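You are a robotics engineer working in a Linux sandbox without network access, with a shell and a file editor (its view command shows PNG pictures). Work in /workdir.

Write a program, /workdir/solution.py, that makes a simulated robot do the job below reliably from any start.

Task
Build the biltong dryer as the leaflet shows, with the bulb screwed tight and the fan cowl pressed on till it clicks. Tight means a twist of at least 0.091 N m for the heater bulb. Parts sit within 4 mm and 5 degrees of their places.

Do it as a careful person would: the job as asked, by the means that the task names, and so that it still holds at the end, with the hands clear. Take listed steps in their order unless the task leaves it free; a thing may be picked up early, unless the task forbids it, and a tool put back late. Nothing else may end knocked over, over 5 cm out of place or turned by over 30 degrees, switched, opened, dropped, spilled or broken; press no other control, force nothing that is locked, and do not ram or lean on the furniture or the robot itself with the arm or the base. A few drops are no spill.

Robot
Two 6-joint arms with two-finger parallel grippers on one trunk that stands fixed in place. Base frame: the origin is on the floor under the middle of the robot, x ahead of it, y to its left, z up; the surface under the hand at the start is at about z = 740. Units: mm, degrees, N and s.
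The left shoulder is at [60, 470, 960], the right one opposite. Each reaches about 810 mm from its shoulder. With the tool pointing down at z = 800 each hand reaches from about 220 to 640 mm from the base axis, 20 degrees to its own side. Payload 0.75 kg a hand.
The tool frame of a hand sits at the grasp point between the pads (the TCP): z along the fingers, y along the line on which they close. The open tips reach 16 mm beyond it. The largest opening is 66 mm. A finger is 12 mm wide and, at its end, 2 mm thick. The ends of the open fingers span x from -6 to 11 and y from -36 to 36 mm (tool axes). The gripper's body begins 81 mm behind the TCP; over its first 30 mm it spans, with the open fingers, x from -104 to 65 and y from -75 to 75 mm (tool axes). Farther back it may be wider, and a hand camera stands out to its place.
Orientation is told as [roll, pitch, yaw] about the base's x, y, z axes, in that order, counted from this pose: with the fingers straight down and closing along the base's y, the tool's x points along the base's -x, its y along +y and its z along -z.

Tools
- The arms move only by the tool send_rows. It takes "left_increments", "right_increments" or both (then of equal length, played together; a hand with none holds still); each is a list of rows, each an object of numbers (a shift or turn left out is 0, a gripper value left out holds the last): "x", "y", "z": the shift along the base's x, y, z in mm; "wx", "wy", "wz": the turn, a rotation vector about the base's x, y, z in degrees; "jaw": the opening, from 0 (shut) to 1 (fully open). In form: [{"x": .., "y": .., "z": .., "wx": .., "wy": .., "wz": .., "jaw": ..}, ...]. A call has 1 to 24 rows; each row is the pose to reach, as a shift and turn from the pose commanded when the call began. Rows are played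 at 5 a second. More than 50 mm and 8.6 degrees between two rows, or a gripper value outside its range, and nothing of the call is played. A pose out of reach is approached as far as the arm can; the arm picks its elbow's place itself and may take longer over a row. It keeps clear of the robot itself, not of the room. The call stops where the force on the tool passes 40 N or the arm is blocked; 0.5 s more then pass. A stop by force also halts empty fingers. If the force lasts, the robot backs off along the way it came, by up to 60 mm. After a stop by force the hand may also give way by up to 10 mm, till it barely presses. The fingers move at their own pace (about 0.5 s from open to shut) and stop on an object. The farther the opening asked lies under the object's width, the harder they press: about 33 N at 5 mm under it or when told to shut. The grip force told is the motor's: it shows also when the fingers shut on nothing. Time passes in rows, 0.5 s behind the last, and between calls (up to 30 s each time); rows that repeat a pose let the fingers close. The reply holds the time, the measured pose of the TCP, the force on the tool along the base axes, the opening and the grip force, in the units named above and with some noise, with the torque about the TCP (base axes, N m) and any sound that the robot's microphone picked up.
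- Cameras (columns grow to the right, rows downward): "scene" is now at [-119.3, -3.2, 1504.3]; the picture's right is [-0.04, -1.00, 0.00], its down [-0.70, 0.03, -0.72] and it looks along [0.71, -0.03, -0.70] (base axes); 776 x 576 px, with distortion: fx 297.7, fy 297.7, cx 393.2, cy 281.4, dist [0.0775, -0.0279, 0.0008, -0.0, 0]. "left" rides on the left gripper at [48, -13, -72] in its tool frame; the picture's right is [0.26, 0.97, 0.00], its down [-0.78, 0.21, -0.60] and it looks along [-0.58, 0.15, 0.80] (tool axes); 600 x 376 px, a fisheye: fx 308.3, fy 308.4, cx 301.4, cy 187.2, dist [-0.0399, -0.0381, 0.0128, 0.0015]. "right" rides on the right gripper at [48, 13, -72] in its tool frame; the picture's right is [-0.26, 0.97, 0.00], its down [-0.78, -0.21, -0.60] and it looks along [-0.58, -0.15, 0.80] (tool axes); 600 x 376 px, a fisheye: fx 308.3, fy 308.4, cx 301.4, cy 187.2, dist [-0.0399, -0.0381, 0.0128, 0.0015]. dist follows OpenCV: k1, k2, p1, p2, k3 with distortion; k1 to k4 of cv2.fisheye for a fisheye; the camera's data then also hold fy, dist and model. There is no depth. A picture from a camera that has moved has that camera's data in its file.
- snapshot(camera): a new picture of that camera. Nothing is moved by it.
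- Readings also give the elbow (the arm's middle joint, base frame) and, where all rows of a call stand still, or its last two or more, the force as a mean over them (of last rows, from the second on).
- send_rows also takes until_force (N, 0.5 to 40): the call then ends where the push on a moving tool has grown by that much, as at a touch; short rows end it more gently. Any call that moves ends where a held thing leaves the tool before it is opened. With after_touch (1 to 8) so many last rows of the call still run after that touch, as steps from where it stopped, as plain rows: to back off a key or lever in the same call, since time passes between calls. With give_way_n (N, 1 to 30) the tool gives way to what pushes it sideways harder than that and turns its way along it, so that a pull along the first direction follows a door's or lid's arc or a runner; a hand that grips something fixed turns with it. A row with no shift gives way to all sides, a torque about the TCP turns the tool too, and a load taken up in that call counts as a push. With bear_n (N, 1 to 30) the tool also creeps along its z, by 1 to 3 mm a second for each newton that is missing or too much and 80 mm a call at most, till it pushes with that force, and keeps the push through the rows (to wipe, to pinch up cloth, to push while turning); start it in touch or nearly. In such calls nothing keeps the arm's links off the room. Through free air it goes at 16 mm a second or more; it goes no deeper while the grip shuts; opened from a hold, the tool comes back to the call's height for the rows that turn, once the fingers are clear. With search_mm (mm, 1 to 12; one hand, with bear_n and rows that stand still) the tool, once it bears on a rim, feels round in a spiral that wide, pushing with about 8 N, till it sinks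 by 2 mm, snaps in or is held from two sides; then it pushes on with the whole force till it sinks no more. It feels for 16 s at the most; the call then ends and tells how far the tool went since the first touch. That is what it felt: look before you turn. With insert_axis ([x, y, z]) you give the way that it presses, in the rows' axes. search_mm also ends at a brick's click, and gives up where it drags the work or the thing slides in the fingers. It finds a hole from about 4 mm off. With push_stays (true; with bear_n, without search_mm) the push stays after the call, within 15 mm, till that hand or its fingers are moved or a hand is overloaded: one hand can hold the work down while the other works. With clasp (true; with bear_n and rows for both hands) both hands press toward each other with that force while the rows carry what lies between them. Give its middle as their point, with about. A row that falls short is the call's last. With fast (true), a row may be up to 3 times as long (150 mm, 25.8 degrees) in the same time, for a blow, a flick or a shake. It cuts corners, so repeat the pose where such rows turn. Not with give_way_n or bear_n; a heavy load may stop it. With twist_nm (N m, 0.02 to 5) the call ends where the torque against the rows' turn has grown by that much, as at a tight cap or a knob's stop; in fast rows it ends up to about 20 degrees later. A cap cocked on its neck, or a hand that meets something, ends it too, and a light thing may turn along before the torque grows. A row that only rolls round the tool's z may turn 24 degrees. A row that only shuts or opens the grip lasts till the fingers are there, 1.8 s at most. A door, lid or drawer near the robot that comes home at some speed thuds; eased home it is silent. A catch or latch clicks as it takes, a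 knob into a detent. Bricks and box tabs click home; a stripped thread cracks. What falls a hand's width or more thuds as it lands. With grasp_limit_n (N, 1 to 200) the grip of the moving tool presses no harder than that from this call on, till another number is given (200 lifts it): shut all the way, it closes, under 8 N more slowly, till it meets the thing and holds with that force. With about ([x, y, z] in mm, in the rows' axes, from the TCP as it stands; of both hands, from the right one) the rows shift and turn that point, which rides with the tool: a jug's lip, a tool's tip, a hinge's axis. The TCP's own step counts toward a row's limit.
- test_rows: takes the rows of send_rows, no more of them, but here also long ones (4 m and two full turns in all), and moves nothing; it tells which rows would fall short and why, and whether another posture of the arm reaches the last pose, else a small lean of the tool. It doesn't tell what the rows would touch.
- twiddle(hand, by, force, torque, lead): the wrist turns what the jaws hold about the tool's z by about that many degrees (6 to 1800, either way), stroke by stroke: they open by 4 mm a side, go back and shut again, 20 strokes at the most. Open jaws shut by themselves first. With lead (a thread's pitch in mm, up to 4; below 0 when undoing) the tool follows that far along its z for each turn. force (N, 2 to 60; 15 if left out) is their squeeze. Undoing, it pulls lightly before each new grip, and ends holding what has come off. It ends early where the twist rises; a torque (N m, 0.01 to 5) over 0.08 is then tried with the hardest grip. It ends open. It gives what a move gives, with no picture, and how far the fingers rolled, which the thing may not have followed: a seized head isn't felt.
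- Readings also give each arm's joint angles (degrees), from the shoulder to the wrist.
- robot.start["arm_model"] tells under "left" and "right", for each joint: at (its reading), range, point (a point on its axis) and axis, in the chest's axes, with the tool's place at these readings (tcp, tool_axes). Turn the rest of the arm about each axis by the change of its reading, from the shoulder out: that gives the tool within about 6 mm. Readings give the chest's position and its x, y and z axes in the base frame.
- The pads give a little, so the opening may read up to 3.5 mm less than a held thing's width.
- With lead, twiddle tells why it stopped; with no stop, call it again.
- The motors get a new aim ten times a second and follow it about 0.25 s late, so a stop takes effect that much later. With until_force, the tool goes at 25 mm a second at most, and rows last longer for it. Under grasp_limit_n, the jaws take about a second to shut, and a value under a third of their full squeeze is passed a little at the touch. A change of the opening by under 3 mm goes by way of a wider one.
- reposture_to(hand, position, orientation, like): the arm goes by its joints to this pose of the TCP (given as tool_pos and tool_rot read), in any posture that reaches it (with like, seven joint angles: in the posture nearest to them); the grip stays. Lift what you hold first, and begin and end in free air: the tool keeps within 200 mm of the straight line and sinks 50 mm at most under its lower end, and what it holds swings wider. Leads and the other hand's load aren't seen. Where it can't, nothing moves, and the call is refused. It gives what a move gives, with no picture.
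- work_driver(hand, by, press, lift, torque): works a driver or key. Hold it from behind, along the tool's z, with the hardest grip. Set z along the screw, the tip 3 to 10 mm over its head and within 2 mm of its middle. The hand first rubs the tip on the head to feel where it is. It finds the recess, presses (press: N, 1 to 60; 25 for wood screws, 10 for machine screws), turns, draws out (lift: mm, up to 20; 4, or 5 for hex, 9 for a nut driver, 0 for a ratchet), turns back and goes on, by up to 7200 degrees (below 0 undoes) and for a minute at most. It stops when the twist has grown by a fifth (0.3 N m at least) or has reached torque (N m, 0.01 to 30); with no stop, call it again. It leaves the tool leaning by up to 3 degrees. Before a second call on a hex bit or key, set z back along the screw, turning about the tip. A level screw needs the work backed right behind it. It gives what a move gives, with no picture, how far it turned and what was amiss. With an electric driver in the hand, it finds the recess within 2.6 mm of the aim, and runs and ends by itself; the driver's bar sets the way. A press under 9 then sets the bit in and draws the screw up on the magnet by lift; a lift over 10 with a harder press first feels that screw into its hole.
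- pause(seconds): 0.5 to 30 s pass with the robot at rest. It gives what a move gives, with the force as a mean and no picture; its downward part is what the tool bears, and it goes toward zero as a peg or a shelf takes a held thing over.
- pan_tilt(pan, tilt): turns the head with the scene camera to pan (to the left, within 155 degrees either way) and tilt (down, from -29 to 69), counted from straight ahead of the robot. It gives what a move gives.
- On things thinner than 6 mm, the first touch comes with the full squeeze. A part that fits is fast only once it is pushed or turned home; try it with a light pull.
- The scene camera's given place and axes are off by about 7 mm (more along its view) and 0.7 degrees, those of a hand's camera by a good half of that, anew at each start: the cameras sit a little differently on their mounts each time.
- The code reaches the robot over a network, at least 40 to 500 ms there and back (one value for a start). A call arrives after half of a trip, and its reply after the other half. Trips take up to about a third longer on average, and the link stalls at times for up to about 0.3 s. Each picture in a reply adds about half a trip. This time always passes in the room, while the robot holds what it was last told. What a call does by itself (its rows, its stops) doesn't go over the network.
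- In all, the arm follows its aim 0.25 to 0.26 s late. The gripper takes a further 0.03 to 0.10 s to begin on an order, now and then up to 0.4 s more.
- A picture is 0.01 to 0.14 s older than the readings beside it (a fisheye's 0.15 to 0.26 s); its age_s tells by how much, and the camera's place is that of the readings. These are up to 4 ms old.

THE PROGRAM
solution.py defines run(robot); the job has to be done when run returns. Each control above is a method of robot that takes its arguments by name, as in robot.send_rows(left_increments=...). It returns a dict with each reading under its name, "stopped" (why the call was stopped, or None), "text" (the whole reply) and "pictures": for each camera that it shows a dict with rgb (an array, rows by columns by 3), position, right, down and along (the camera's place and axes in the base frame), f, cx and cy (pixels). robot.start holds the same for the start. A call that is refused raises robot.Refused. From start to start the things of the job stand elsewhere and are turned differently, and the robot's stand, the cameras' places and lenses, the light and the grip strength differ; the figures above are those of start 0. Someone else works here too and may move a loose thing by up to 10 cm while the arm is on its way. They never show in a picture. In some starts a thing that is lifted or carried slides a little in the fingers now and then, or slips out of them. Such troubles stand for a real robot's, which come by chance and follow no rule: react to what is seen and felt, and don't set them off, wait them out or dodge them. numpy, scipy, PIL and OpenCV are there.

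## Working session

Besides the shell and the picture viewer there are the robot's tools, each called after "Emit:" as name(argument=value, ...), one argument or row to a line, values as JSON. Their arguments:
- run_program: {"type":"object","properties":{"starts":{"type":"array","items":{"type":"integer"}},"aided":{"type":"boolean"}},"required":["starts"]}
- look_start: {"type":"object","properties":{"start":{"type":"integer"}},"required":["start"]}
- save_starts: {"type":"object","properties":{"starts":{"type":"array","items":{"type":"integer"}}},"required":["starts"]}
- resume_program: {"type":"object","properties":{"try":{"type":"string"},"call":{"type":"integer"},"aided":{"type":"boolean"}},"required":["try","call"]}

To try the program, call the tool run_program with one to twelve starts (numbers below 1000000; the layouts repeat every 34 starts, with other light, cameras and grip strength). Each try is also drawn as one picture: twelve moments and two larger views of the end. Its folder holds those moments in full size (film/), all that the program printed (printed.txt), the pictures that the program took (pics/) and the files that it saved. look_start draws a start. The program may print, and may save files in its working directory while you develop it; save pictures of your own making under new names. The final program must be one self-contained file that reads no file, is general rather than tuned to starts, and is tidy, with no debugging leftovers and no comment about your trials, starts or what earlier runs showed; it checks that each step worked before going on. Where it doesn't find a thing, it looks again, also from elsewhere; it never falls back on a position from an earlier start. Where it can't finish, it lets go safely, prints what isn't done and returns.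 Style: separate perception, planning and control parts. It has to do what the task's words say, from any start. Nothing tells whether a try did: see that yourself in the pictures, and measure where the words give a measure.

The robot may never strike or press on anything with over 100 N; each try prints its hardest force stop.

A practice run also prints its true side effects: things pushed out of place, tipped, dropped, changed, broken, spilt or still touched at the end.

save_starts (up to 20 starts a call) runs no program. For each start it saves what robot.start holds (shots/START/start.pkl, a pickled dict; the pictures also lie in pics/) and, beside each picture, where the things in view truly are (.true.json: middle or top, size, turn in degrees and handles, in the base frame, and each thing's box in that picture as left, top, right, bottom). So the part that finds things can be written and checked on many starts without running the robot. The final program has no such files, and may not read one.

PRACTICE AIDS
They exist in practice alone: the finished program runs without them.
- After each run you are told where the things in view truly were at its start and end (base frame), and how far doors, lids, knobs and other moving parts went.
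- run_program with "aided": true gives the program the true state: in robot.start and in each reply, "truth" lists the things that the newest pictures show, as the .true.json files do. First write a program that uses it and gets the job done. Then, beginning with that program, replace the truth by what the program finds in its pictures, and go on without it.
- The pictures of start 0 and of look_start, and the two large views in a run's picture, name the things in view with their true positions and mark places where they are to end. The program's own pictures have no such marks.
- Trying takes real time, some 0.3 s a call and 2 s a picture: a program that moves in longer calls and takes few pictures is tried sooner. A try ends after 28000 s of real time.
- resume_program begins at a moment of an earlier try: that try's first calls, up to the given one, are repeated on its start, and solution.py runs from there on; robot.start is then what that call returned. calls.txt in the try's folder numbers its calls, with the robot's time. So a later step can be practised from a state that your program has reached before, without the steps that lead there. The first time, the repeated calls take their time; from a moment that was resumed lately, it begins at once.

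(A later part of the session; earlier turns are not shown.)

```bash
cd /workdir; wc -l src/*; cat src/5_planning*
```

```text
   217 src/1_geometry.py
   205 src/2_kit.py
   317 src/3_vision.py
   310 src/4_finding.py
   731 src/5_planning.py
   184 src/6_control.py
   678 src/7_job.py
  2642 total


# ======================================================================================
# Planning: postures, paths and views
# ======================================================================================

JOINT_LEVERS = np.array([8.0, 8.0, 7.0, 4.0, 4.0, 2.5])  # roughly how far a degree in each joint moves the hand
CHANCE = np.random.default_rng(0)


class Trouble(Exception):
    """A step that didn't work or can't be done as things stand, with the thing whose pose is now in doubt."""

    def __init__(self, message, thing=None):
        super().__init__(message)
        self.thing = thing


class NoWay(Trouble):
    """No free path leads to a posture. Nothing has moved."""


def strain(joints):
    """How awkward postures are: near a joint's end, a straight elbow or a straight wrist. Infinite if unusable."""
    room = np.minimum(joints - JOINT_LOW, JOINT_HIGH + [0, 3, 0, 0, 0, 0] - joints).min(-1)
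    bend, nod = joints[..., 2] - ELBOW_KINK, joints[..., 4]
    cost = sum((np.maximum(0, easy - angle) / scale) ** 2
               for angle, easy, scale in ((bend, 50, 18), (bend, 32, 5), (nod, 45, 18), (room, 16, 8)))
    return np.where((room > 6) & (bend > 17) & (nod > 17), cost, np.inf)


def way_length(start, goal):
    return norm((goal - start) * JOINT_LEVERS, axis=-1)


class Space:
    """Where one arm can go with its fingers at a gap and with a load, which is given in the tool's frame."""

    def __init__(self, hand, obstacles, gap, load=None):
        self.hand, self.obstacles, self.loaded = hand, obstacles, load is not None
        pieces = hand_pieces(np.eye(4), gap) + ([load] if load else [])
        self.centres = np.vstack([piece.beads[0] for piece in pieces])
        kinds = [piece.kind for piece in pieces] + [LOWER_LINK, UPPER_LINK]
        self.radii = np.concatenate([kind.beads[:, 3] for kind in kinds])

    def clearance(self, joints, enough=ROOMY, floor=TABLE_Z):
        _, upper, _, fore, _, tool = link_poses(self.hand, joints)
        centres = np.concatenate([apply(tool, self.centres), apply(fore, LOWER_LINK.beads[:, :3]),
                                  apply(upper, UPPER_LINK.beads[:, :3])], -2)
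        return np.minimum(clearance(centres, self.radii, self.obstacles, enough),
                          (centres[..., 2] - self.radii).min(-1) - floor)

    def palm_room(self, joints, kind, pose):
        """How far the palm is from the table and from the thing between the fingers."""
        centres = apply(tool_pose(self.hand, joints), PALM.beads[:, :3])
        return np.minimum(clearance(centres, PALM.beads[:, 3], [Thing(kind, pose)]),
                          (centres[..., 2] - PALM.beads[:, 3]).min(-1) - TABLE_Z) - 5

    def palm_clearance(self, joints):
        return clearance(apply(tool_pose(self.hand, joints), PALM.beads[:, :3]), PALM.beads[:, 3], self.obstacles, 40)

    def _waypoints(self, ends, count):
        """Postures over both ends and round the way between them, with the hand leaning as it does at the ends."""
        tools = tool_pose(self.hand, ends)
        steps = np.array([25, 50, 90, 150, 220])[:, None]
        exits = np.concatenate([move(z=steps) @ tools, tools @ move(z=-steps)]).reshape(-1, 4, 4)
        share = np.clip(CHANCE.uniform(-0.2, 1.2, (count, 1)), 0, 1)
        poses = turn(Z, CHANCE.normal(0, 90, count)) @ tools[share[:, 0].round().astype(int)]
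        poses[:, :3, 3] = (tools[0, :3, 3] + share * (tools[1, :3, 3] - tools[0, :3, 3])
                           + CHANCE.normal((-30, 0, 110), (90, 90, 70), (count, 3)))
        direct = ends[0] + share * (ends[1] - ends[0]) + CHANCE.normal([0, -15, 0, 0, 0, 0], 12, (count, 6))
        joints = np.vstack([joints_for(self.hand, np.vstack([exits, poses])), direct[::3]])
        return joints[np.isfinite(strain(joints))]

    def path(self, start, goal):
        """Postures that lead from start to goal, well clear of things and with a load kept upright if that can be."""
        ends = np.array([start, goal])
        if not np.all((goal > JOINT_LOW + 1) & (goal < JOINT_HIGH - 1)):
            raise Trouble(f"the {self.hand} arm doesn't reach")
        end_room, end_ups = self.clearance(ends), tool_pose(self.hand, ends)[:, 2, :3]
        half_lean = np.degrees(np.arccos(np.clip(end_ups[0] @ end_ups[1], -1, 1))) / 2

        def free(joints):
            needed = np.minimum(margin, (end_room - 1.5 + margin / 200 * way_length(joints[:, None], ends)).min(1))
            upright = (tool_pose(self.hand, joints)[:, 2, :3] @ end_ups.T).max(1) > np.cos(np.radians(half_lean + sway))
            return (self.clearance(joints, margin + 1) > needed) & (upright | (not self.loaded))

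        def passable(a, b):
            joints = np.linspace(a, b, 3 + int(way_length(a, b) / 18))
            return free(joints[2::5]).all() and free(joints).all()

        for margin, sway, count in ((30, 20, 150), (18, 20, 300), (18, 40, 400), (6, 50, 600)):
            if passable(start, goal):
                return ends
            waypoints = self._waypoints(ends, count)
            nodes = np.vstack([ends, waypoints[free(waypoints)]])
            route = shortest_route(nodes, ROOMY - self.clearance(nodes), passable)
            if route:
                return nodes[route]
        raise NoWay(f"the {self.hand} arm finds no free way")


def shortest_route(nodes, tolls, passable):
    """The postures' numbers on a way from the first to the second. Only the legs of promising ways are tested."""
    lengths = way_length(nodes[:, None], nodes) ** 1.4 / 10 + tolls + 1
    passed = set()
    for _ in range(250):
        before = dijkstra(csr_matrix(lengths), indices=0, return_predecessors=True)[1]
        if before[1] < 0:
            break
        route = [1]
        while route[0]:
            route.insert(0, before[route[0]])
        for a, b in set(itertools.pairwise(route)) - passed:
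            if passable(nodes[a], nodes[b]):
                passed.add((a, b))
                lengths[a, b] /= 3
            else:
                lengths[a, b] = lengths[b, a] = 0
        if passed.issuperset(itertools.pairwise(route)):
            for index in range(len(route) - 2, 0, -1):
                if passable(nodes[route[index - 1]], nodes[route[index + 1]]):
                    del route[index]
            return route
    return None


def straight_path(hand, start, goal):
    """Postures that take the tool along a straight line."""
    change = difference(goal, start)
    shares = np.linspace(0, 1, 2 + int(norm(change) / 8))
    joints = joints_for(hand, np.array([displaced(start, share * change) for share in shares]))
    if not np.all((joints > JOINT_LOW + 1) & (joints < JOINT_HIGH - 1)) or joints[:, 2].min() < ELBOW_KINK + 6:
        raise Trouble(f"the {hand} arm doesn't reach")
    return joints


def parking_posture(hand):
    """High up beside the work, and out of the head's view of it."""
    joints = joints_for(hand, move(300, 440 * SIDE[hand], 1075) @ FINGERS_DOWN)
    return joints * [1, 1, 1, 1, 1, 0]


def looking_postures(hand, mount, targets, distances, headings, dips):
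    """Postures in which the camera has each target just beyond the fingertips."""
    cameras = (move(*np.transpose(targets)) @ turn(Z, headings) @ turn(Y, 90 + dips) @ move(z=-distances)
               @ turn(Y, -10) @ turn(Z, 90))
    return joints_for(hand, cameras @ inv(mount))


def visibility(camera, points, things):
    """How well a hand's camera at this pose would show each point, from 0 to 1."""
    offsets = points - camera[:3, 3]
    distance, rays = norm(offsets, axis=1), unit(offsets)
    local = rays @ camera[:3, :3]
    shown = (local[:, 2] > 0.62) & (np.abs(local[:, 1]) < 0.5)
    shown[shown] = first_hits(things, camera[:3, 3], rays[shown])[0] > distance[shown] - 3
    return shown * np.minimum(1, 260 / distance)


def watching_postures(space, mount, part, goal, dryer, facing):
    """Two postures from which a hand sees a part, its goal and the dryer: roughly along facing, and across that."""
    foot, count = part.pose[:3, 3], 5000
    lowest = min(-50, 0.8 * (dryer[0].pose[2, 3] - foot[2]))
    targets = foot + CHANCE.uniform(lowest, min(70, lowest + part.kind.height + 70), (count, 1)) * [0, 0, 1]
    headings = bearing(foot - SHOULDER[space.hand]) + CHANCE.uniform(-110, 110, count)
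    joints = looking_postures(space.hand, mount, targets, CHANCE.uniform(160, 400, count), headings,
                              CHANCE.uniform(15, 65, count))
    joints = joints[strain(joints) < 1][:800]
    joints = joints[space.clearance(joints) > 35][:150]
    if not len(joints):
        raise Trouble(f"the {space.hand} hand has no place to watch from")
    own = apply(part.pose, part.kind.bounds.corners * [1.1, 1.1, 0.7])
    points = np.vstack([own] + [apply(thing.pose, thing.kind.bulk[0].corners) for thing in dryer[:1] + landmarks_for(part.kind, dryer)])
    tools = tool_pose(space.hand, joints)
    shown = [visibility(tool @ mount, points, space.obstacles + hand_pieces(tool, WIDEST_GAP)[:2]) for tool in tools]
    of_part, of_base, of_landmarks = (some.mean(1) for some in np.split(np.array(shown), [8, 16], 1))
    sights = unit((goal - tools @ mount)[:, :3, 3])
    worth = of_part * np.clip(of_base, 0.04, 0.25) * (0.2 + of_landmarks) * np.clip(-sights[:, 2], 0.02, 0.4)
    first = np.argmax(worth * (0.6 + np.minimum(np.abs(unit(sights * [1, 1, 0]) @ facing), 0.8)))
    return [joints[first], joints[np.argmax(worth * norm(np.cross(sights, sights[first]), axis=1))]]


class Tour:
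    """Chooses views of the table for the hands, each showing most of what has been seen least."""

    def __init__(self, table, area, height=TABLE_Z + 35):
        points = grid(*[np.arange(low, high, 35) for low, high in area.T], [height])
        self.table, self.points = table, points[table.distance(points) < 40]
        self.unseen = np.ones(len(self.points))
        self.visited = {hand: [] for hand in HANDS}

    def next_view(self, space, mount, landmarks, lowest, margin):
        """The next posture for a hand, unlike its earlier ones and with landmarks in view."""
        hand, count = space.hand, 1500
        targets = CHANCE.choice(self.points, count)
        headings = bearing(targets - SHOULDER[hand]) + CHANCE.uniform(-130, 130, count)
        joints = looking_postures(hand, mount, targets, CHANCE.uniform(200, 400, count), headings,
                                  CHANCE.uniform(45, 95, count))
        joints = joints[strain(joints) < 1]
        tips = tool_pose(hand, joints)[:, :3, 3]
        joints = joints[(tips[:, 2] > lowest) & (self.table.distance(tips + [60, 0, 0]) < -100)
                        & (norm((tips - SHOULDER[hand])[:, :2], axis=1) > 220)][:150]
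        joints = joints[space.clearance(joints) > margin][:60]
        if not len(joints):
            raise Trouble(f"the {hand} hand has no place to look from")
        corners = np.vstack([apply(thing.pose, thing.kind.bulk[0].corners) for thing in landmarks] + [self.points[:1]])
        shown = np.array([visibility(tool @ mount, np.vstack([self.points, corners]),
                                     space.obstacles + hand_pieces(tool, WIDEST_GAP)[:2]) for tool in tool_pose(hand, joints)])
        steepness = np.clip(1.3 * unit((tool_pose(hand, joints) @ mount)[:, None, :3, 3] - self.points)[..., 2], 0, 1)
        ground, marks = shown[:, :len(self.points)] * steepness, shown[:, len(self.points):]
        novelty = np.min([np.full(len(joints), 90.0)] + [norm((joints - earlier) * [0.5, 1, 1, 1, 1, 0.5], axis=1)
                                                         for earlier in self.visited[hand]], 0)
        best = np.argmax(ground @ self.unseen * novelty * (1 + np.minimum(marks.sum(1), 8)))
        self.unseen *= 1 - 0.7 * ground[best]
        self.visited[hand].append(joints[best])
        return joints[best]


# ======================================================================================
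# Planning: grips, transfers and where to build
# ======================================================================================

PINCH = move(3.5, 0, 10)
GAZE = np.array([-0.6, 0, 0.8])  # roughly where a hand's camera looks, in the tool's axes
OPEN_TO_TAKE, OPEN_TO_LEAVE = 14.0, 7.0
STROKE = 154  # degrees that the wrist turns the bulb at one go
Grip = collections.namedtuple("Grip", "hand width gap back_off pose held")  # the tool's pose as it takes, and as it holds


class Grips:
    """The ways to hold a kind, as tool poses in its frame. Those in one column come to the same hold.

    A family is (width, x, y, height of the fingertips, turns about z, largest tilt, cost). The hand tilts about
    the line on which it closes, so that the pads stay flat on the thing. Thin things right themselves in the
    fingers, so they can also be taken with the hand rolled to one side, by up to most_roll.
    """

    def __init__(self, kind, lift, most_roll, *families):
        variants, rolls = [], np.arange(-most_roll, most_roll + 1, 7)
        for width, x, y, tips, yaws, most_tilt, cost in families:
            gaps = width + OPEN_TO_TAKE + 2 * (kind.height - tips - 8) * np.tan(np.radians(np.abs(rolls)))
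            for yaw, tilt in grid(yaws, np.linspace(-most_tilt, most_tilt, 1 + 2 * round(most_tilt / 7.5))):
                cosine, sine = np.cos(np.radians(tilt)), abs(np.sin(np.radians(tilt)))
                pinches = (move(x, y, tips + 4) @ turn(X, rolls) @ move(z=7 * cosine + 5 * sine - 4)
                           @ turn(Z, yaw) @ FINGERS_DOWN @ turn(Y, tilt))
                depth = min((kind.height - tips) / (abs(cosine) + 1e-6), kind.bounds.half[:2].max() / (sine + 1e-6) + 7)
                variants.append((pinches @ inv(PINCH), gaps, width, depth + 25, cost + (tilt / 50) ** 2))
        poses, gaps, self.widths, self.back_offs, self.costs = map(np.array, zip(*variants))
        turns = turn(Z, np.arange(0, 360, kind.period or 15))
        self.poses = np.vstack(turns[:, None, None] @ poses.swapaxes(0, 1))
        self.gaps = np.tile(np.minimum(gaps.T, WIDEST_GAP), (len(turns), 1))
        self.lift, self.tried = lift, {hand: [] for hand in HANDS}

    def repeats(self, hand, tools):
        """How often each tool pose, or one much like it, has been tried on this kind."""
        return sum((norm(tools[:, :3, 3] - tool[:3, 3], axis=1) < 25) & (norm((tools - tool)[:, :3, :3], axis=(1, 2)) < 0.6)
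                   for tool in self.tried[hand])

    def choose(self, hand, column, row, held_row):
        return Grip(hand, self.widths[column], self.gaps[row, column], self.back_offs[column],
                    *self.poses[[row, held_row], column])


GRIPS = {kind: Grips(kind, *rest) for kind, *rest in (
    (BASE, 0, 0, (44.6, 0, 0, DECK + 2, np.arange(0, 180, 15), 60, 0)),
< truncated lines 276-496 >
    yaw, tilt = grid(range(0, 360, 15), range(-40, 41, 10)).T
    tools = cowl @ move(z=COWL.height) @ turn(Z, yaw) @ FINGERS_DOWN @ turn(Y, tilt) @ move(-4, 0, -17)
    choices = []
    for hand in HANDS:
        joints = joints_for(hand, np.stack([tools, move(z=40) @ tools]))
        costs = strain(joints).max(0) + (tilt / 25) ** 2 + np.abs(wrap(yaw, 90)) / 15 + joints[0, :, 1] / 20
        costs[(Space(hand, obstacles, 45).clearance(np.nan_to_num(joints[1])) < 20) | np.isnan(costs)] = np.inf
        choices.append((costs.min(), hand, joints[0, costs.argmin()]))
    return min(choices, key=lambda choice: choice[0])[1:]


def raking_plan(rod, obstacles):
    """The hand and the tool poses of a stroke that comes down behind a rod and rolls it toward the robot.

    To reach that far, the wrist may be straighter than it is elsewhere. None if there is no room for such a stroke.
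    """
    along, yaw, tilt = grid(range(-40, 41, 20), (90, 270), range(-60, 61, 3)).T
    hands = (move(along) @ turn(Z, yaw) @ FINGERS_DOWN @ turn(Y, np.outer([1, 1, 0.8], tilt))
             @ move(5 * np.sign(tilt) - 4, 0, -17))
    choices = []
    for hand in HANDS:
        outward = np.sign((rod.middle - SHOULDER[hand]) @ rod.pose[:3, 1])
        tips = rod.pose @ move(0, outward * np.array([8, 14, -34]), np.array([20, 1, 14]))
        tools = tips[:, None] @ hands
        joints = joints_for(hand, tools)
        costs = strain(joints + [0, 0, 0, 0, 6, 0]).max(0) + (tilt / 25) ** 2 + np.abs(along) / 20
        costs[Space(hand, obstacles, 30).clearance(np.nan_to_num(joints), 12, TABLE_Z - 12).min(0) < 2] = np.inf
        if np.isfinite(costs.min()) and clearance(*Thing(ROD, rod.pose @ move(y=-30 * outward)).beads, obstacles) > 3:
            choices.append((costs.min(), hand, tools[:, costs.argmin()]))
    return min(choices, key=lambda choice: choice[0])[1:] if choices else None


def building_costs(base, things):
    """How awkward the build is with the base at a pose. A stack of poses is judged by the arms' postures alone."""
    costs = 2 * np.minimum(50, np.min([strain(screwing_postures(hand, base @ PLACES[BULB][0])) for hand in HANDS], 0))
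    for kind in (POST, MESH, PANE, LID):
        parts = [thing for thing in things if thing.kind is kind]
        obstacles = [thing for thing in scene_before(kind, things, base) if thing.kind is not kind] if base.ndim == 2 else None
        if parts:
            costs = costs + allotment_costs(parts, base[..., None, :, :] @ PLACES[kind][:len(parts)], obstacles)
    return costs


def cheapest_ways(tolls, start):
    """Costs and predecessors of the cheapest ways through a grid of x, y and yaw. Turning on the spot costs more."""
    index = np.arange(tolls.size).reshape(tolls.shape)
    free = np.flatnonzero(np.isfinite(tolls))
    steps = grid(*[(-1, 0, 1)] * 3)[:13].astype(int)
    ends = np.array([np.roll(index, step, (0, 1, 2)).flat[free] for step in steps])
    costs = (norm(steps, axis=1) + 1.5 * ~steps[:, :2].any(1))[:, None] * (tolls.flat[free] + tolls.flat[ends]) / 2
    usable = np.isfinite(costs)
    graph = csr_matrix((costs[usable], (np.broadcast_to(free, ends.shape)[usable], ends[usable])), (tolls.size,) * 2)
    return dijkstra(graph, directed=False, indices=start, return_predecessors=True)


def base_route(base, things, table, turning_cost):
    """The poses through which to slide the base to where both hands build best, and the things in its way."""
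    offsets = np.arange(-70, 70) * 10.0
    xs, ys = (at + offsets[np.abs(at + offsets - middle) < span] for at, middle, span in zip(base.middle, (500, 150), (300, 400)))
    x, y, yaw = grid(xs, ys, bearing(base.pose[:3, 0]) + np.arange(0, 180, 5)).T
    poses = move(x, y, base.pose[2, 3]) @ turn(Z, yaw)
    start = np.argmin(np.hypot(x - base.middle[0], y - base.middle[1]))
    loose = [thing for thing in things if thing.kind in STEADY]
    fixed = [thing for thing in things if thing not in loose + [base]]
    fixed_gaps, loose_gaps = floor_gaps(BASE, poses, fixed), floor_gaps(BASE, poses, loose)
    room = np.minimum(fixed_gaps.min(0), edge_gaps(BASE, poses, table) + 8)
    touched = loose_gaps < np.clip(loose_gaps[:, [start]] - 1, 0, 9)
    efforts = np.array([6.0 if thing.kind is LID else 2.5 for thing in loose])
    tolls = np.where(room > min(5, room[start] - 1), 0.05 + 0.02 * np.maximum(0, 15 - room) + 0.1 * efforts @ touched, np.inf)
    tolls = tolls.reshape(len(xs), len(ys), -1)
    tolls[[0, -1]] = tolls[:, [0, -1]] = np.inf
    lengths, before = cheapest_ways(tolls, start)
    reach = np.max([np.hypot(x - at[0], y - at[1]) for at in SHOULDER.values()], 0)
    ends = np.flatnonzero(np.isfinite(lengths) & (room > 12))
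    ends = np.r_[start, CHANCE.permutation(ends[np.argsort(reach[ends])][:9000])[:350]]
    tall = [thing.middle[2] + thing.kind.bounds.half[2] > TABLE_Z + 80 for thing in fixed]
    costs = np.maximum(0, 50 - fixed_gaps[tall][:, ends].min(0)) / 10
    choices = []
    for end, cost in zip(ends, costs):
        route = [end]
        while route[0] != start:
            route.insert(0, before[route[0]])
        in_way = touched[:, route].any(1)
        squeeze = np.maximum(0, min(12, room[start]) - room[route].min()) / 3
        turning = turning_cost * np.count_nonzero(np.diff(yaw[route]))
        choices.append((cost + efforts @ in_way + squeeze + 0.04 * len(route) + turning + 2 * (end != start), route, in_way))
    promising = np.argsort([choice[0] for choice in choices] + building_costs(poses[ends], things))[:30]
    _, route, in_way = choices[min(promising, key=lambda i: choices[i][0] + building_costs(poses[ends[i]], things))]
    return (move(x[route], y[route], base.pose[2, 3]) @ turn(Z, np.unwrap(yaw[route], period=180)),
            list(itertools.compress(loose, in_way)))


def flat_on_table(pose):
    return move(*pose[:2, 3], TABLE_Z) @ turn(Z, bearing(pose[:3, 0]))


def legs_of(route):
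    """Splits a route into legs of at most about 80 mm or 20 degrees."""
    steps = np.array([difference(after, before) for before, after in itertools.pairwise(route)])
    numbers = np.cumsum(np.maximum(norm(steps[:, :2], axis=1) / 80, np.abs(steps[:, 5]) / 20)).astype(int)
    return [route[1:][numbers == number][::-2][::-1] for number in np.unique(numbers)]


def rest_of_route(route, pose):
    """The route from a pose on, which lies on it or near it."""
    gaps = norm(apply(route, SOCKETS) - apply(pose, SOCKETS), axis=2).max(1)
    return np.concatenate([[pose], route[np.flatnonzero(gaps <= max(gaps.min(), 9)).max() + 1:]])


def making_way(holder, others, table, cost):
    """A short route for the stand or the rack, to the free pose close by that costs least."""
    poses = move(*np.vstack([circle(radius, 0, 12) for radius in (20, 33)]).T) @ holder.pose
    room = np.minimum(floor_gaps(holder.kind, poses, others).min(0), edge_gaps(holder.kind, poses, table))
    return np.linspace(holder.pose, min([holder.pose, *poses[room > 4]], key=cost), 3)


def sliding_grip(kind, route, obstacles):
    """The grip that takes a thing farthest along a route, and the number of poses that it gets through."""
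    grips, choices = GRIPS[kind], []
    for hand in HANDS:
        taking = handling_costs(hand, kind, route[0], obstacles) + grips.costs
        joints = joints_for(hand, route[:, None, None] @ grips.poses)
        strains = np.where(np.abs(np.diff(joints, axis=0, prepend=joints[:1])).max(-1) < 30, strain(joints), np.inf)
        counts = np.isfinite(np.cumsum(strains, 0)).sum(0)
        costs = taking + np.nan_to_num(strains, posinf=0).mean(0) + 20 * (counts < len(route)) - counts
        space = Space(hand, obstacles, grips.widths[0] + OPEN_TO_LEAVE)
        for i, j in zip(*np.unravel_index(np.argsort(costs, None)[:25], costs.shape)):
            if np.isfinite(costs[i, j]):
                count = np.cumprod(space.clearance(joints[:counts[i, j], i, j], 10) > 3).sum()
                cost = costs[i, j] + 20 * (count < counts[i, j]) + counts[i, j] - count
                choices += [(cost, grips.choose(hand, j, i, i), count)] if count > 1 else []
    if not choices:
        raise Trouble(f"no hand can take hold of the {kind.name}")
    return min(choices, key=lambda choice: choice[0])[1:]


# ======================================================================================
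# Planning: how each part goes in
# ======================================================================================

class Entry:
    """A part's way into its place. The arms are less exact than the fits, so most parts go in askew:
    one corner dips in where there is room, is swept home, and then guides the rest.

    height: how far above its place the part is brought. rim: the height below which it is in.
    stops, sweep, finish: points (x, y, z, share of the skew) of the leading corner, counted outward and up from
    its place; the share may be given for x and y apart. The arm settles at each stop, within the tolerance,
    and finishes only if the part is in after the sweep.
    corner, skew: the leading corner; how steeply the part rises from it along x and y, and how far it is swung out.
    push, play: the force with which the sweep bears down, and how near its place that has to leave the corner.
    proud: how far above its place the part may still seem to be when it is in.
    """

    def __init__(self, height, rim, stops, sweep=(), finish=((0, 0, 0, 0),), corner=(0, 0), skew=(0, 0, 0),
                 push=0.0, play=3.0, proud=3.0, tolerance=(1.2, 1.2, 0.9, 0.8, 0.8, 0.5)):
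        self.height, self.rim, self.stops, self.sweep, self.finish = height, rim, stops, list(sweep), finish
        self.corner, self.skew, self.tolerance = np.array(corner), np.array(skew), np.array(tolerance)
        self.push, self.play, self.proud = push, play, proud
        self.choices = grid(*[[-1, 1] if reach else [1] for reach in corner])
        self.ways = np.array([self.poses(self.stops + self.sweep, sides) for sides in self.choices])

    def lead(self, sides):
        return move(*self.corner * sides)

    def poses(self, points, sides):
        """The part's poses in its place's frame, when the corner on these sides of x and y leads."""
        poses = []
        for x, y, z, *share in points:
            rise_x, rise_y, swing = self.skew * np.resize(share, 3) * [*sides, sides.prod()]
            poses.append(move(*(self.corner + (x, y)) * sides, z) @ from_twist(np.r_[0, 0, 0, -rise_y, rise_x, -swing]))
        return poses @ inv(self.lead(sides))

    def side_costs(self, space, goal, hold):
        """For each choice of leading sides, how much more awkward and cramped the skew makes it for the arm."""
        joints = joints_for(space.hand, goal @ self.ways @ inv(hold))
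        room = space.palm_clearance(np.nan_to_num(joints)).min(1)
        straight = min(strain(joints_for(space.hand, goal @ inv(hold))), 10)
        return np.maximum(0, strain(joints).max(1) - straight) + np.interp(room, (-5, 5, 25), (12, 3, 0), left=np.inf)

    def best_sides(self, space, goal, hold):
        """The sides that can lead, easiest first. A sweep that bears down goes best away from the shoulder."""
        costs = self.side_costs(space, goal, hold)
        if not np.isfinite(costs).any():
            raise Trouble(f"the {space.hand} arm doesn't reach the place")
        costs -= space.clearance(np.nan_to_num(joints_for(space.hand, goal @ self.ways @ inv(hold))), 25).min(1) / 4
        costs -= self.push * self.choices @ (unit(goal[:2, 3] - SHOULDER[space.hand][:2]) @ goal[:2, :2])
        return [self.choices[i] for i in np.argsort(costs) if costs[i] < costs.min() + 2.5]

    def caught(self, offset, sides):
        """Whether a part at this pose in its place's frame has its leading corner in."""
        *aside, up = (inv(self.lead(sides)) @ offset @ self.lead(sides))[:3, 3]
        return np.abs(aside).max() < self.play and up < self.rim - 2

    def rise(self, offset):
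        """How high above its place the highest corner of such a part's foot is."""
        return apply(offset, grid(*zip(self.corner, -self.corner), [0]))[:, 2].max()


def lowest_release(space, tool):
    """How far above a tool pose the hand has to stay to be clear."""
    heights = np.arange(0, 50, 3)
    room = space.clearance(np.nan_to_num(joints_for(space.hand, move(z=heights) @ tool)), 10)
    return heights[np.argmax(room > min(1, room.max() - 1))]


def straight_entry(height, rim, stir):
    """Short parts go straight down, and are stirred round under light pressure till they drop in."""
    turns = np.arange(17) / 8
    radii, depths = np.interp(turns, (0, 1, 2), (0, stir, 0)), np.interp(turns, (0, 1.3, 2), (rim - 1, rim - 3, 0))
    spiral = np.c_[radii * np.cos(2 * np.pi * turns), radii * np.sin(2 * np.pi * turns), depths, 0 * turns]
    return Entry(height, rim, [(0, 0, rim + 6, 0)], finish=spiral, tolerance=(0.8, 0.8, 2, 0.8, 0.8, 0.6))


def panel_entry(half_length, swing):
    """The posts rock at a touch. Each is pushed back by an edge, and falls onto it as that slides past the slot.

    The panel comes down swung out like a door, takes the first post, pushes it back, and swings shut on the second.
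    """
    first = [(0.5, y, 145, 1) for y in (4, -4, 2.5, 0)]
    second = [(x, 0, 143, share) for x, share in ((7.5, 1), (7.5, 0.2), (0, 0.2), (0, -0.3), (0, 0.15), (0, 0))]
    return Entry(185, 166, [(-12, 4, 178, 1), (-12, 4, 145, 1)], first + second + [(0, 0, 115, 0)],
                 corner=(half_length, 0), skew=(0, 0, swing), play=6, proud=18, tolerance=(1.2, 1.2, 4, 0.8, 0.8, 0.5))


PANEL_SHAKE = move(0, np.array([0, 4, -4, 2, 0]), 115)
FEELING_FOR_SLOT = move(0, np.array([-9, -9, 9, -7, 0]), np.array([40, 27, 25, 22, 18]))
ENTRIES = {
    BULB: straight_entry(35, 8, 3),
    DISH: Entry(28, 4.5, [(-3, -3, 9, 1), (-3, -3, 1.5, 1), (1.5, 1.5, 1.5, 1), (1.5, 1.5, 1.5, 0)],
                corner=(22.7, 37.2), skew=(8, 5, 0), proud=2.6, tolerance=(0.8, 0.8, 0.9, 0.8, 0.8, 0.5)),
    SHIELD: straight_entry(72, 8, 1.5),
    POST: Entry(42, 24, [(-5, -5, 29, 1), (-5, -5, 21, 1)], [(4, 4, 19.5, 1)],
                [(4, 4, 14.5, 0.55), (1, 1, 7.5, 0), (0, 0, 0, 0)], (10, 10), (11.5, 11.5, 0), push=1.5, proud=6),
    MESH: panel_entry(49, 9.5),
    PANE: panel_entry(84, 5.7),
    ROD: straight_entry(30, 8, 0),
    LID: Entry(30, 8, [(4, 4, 15, 1), (4, 4, 3.5, 1), (-2.5, 4, 3.5, 1), (-2.5, 4, 3.5, 0, 1), (0, -2.5, 3.5, 0, 0.8),
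                       (0, -2.5, 2.5, 0)], corner=(100, 65), skew=(3, 4.5, 0), proud=4.5,
               tolerance=(0.5, 0.6, 1.2, 0.4, 0.4, 0.25)),
    FAN: Entry(32, 12.3, [(-4, -4, 18, 1), (-4, -4, 9.5, 1)], [(3, 3, 8.5, 1)], [(3, 3, 3, 0), (0, 0, 0, 0)],
               (20, 20), (10, 10, 0), push=1.0, proud=5),
    COWL: Entry(45, 12.3, [(2, 2, 29, 1), (2, 2, 16, 1), (2, 2, 6.5, 1), (-2.5, -2.5, 6.5, 1), (-2.5, -2.5, 6.5, 0)],
                corner=(25, 25), skew=(11, 11, 0), proud=8, tolerance=(0.8, 0.8, 1.2, 0.8, 0.8, 0.5)),
}
```

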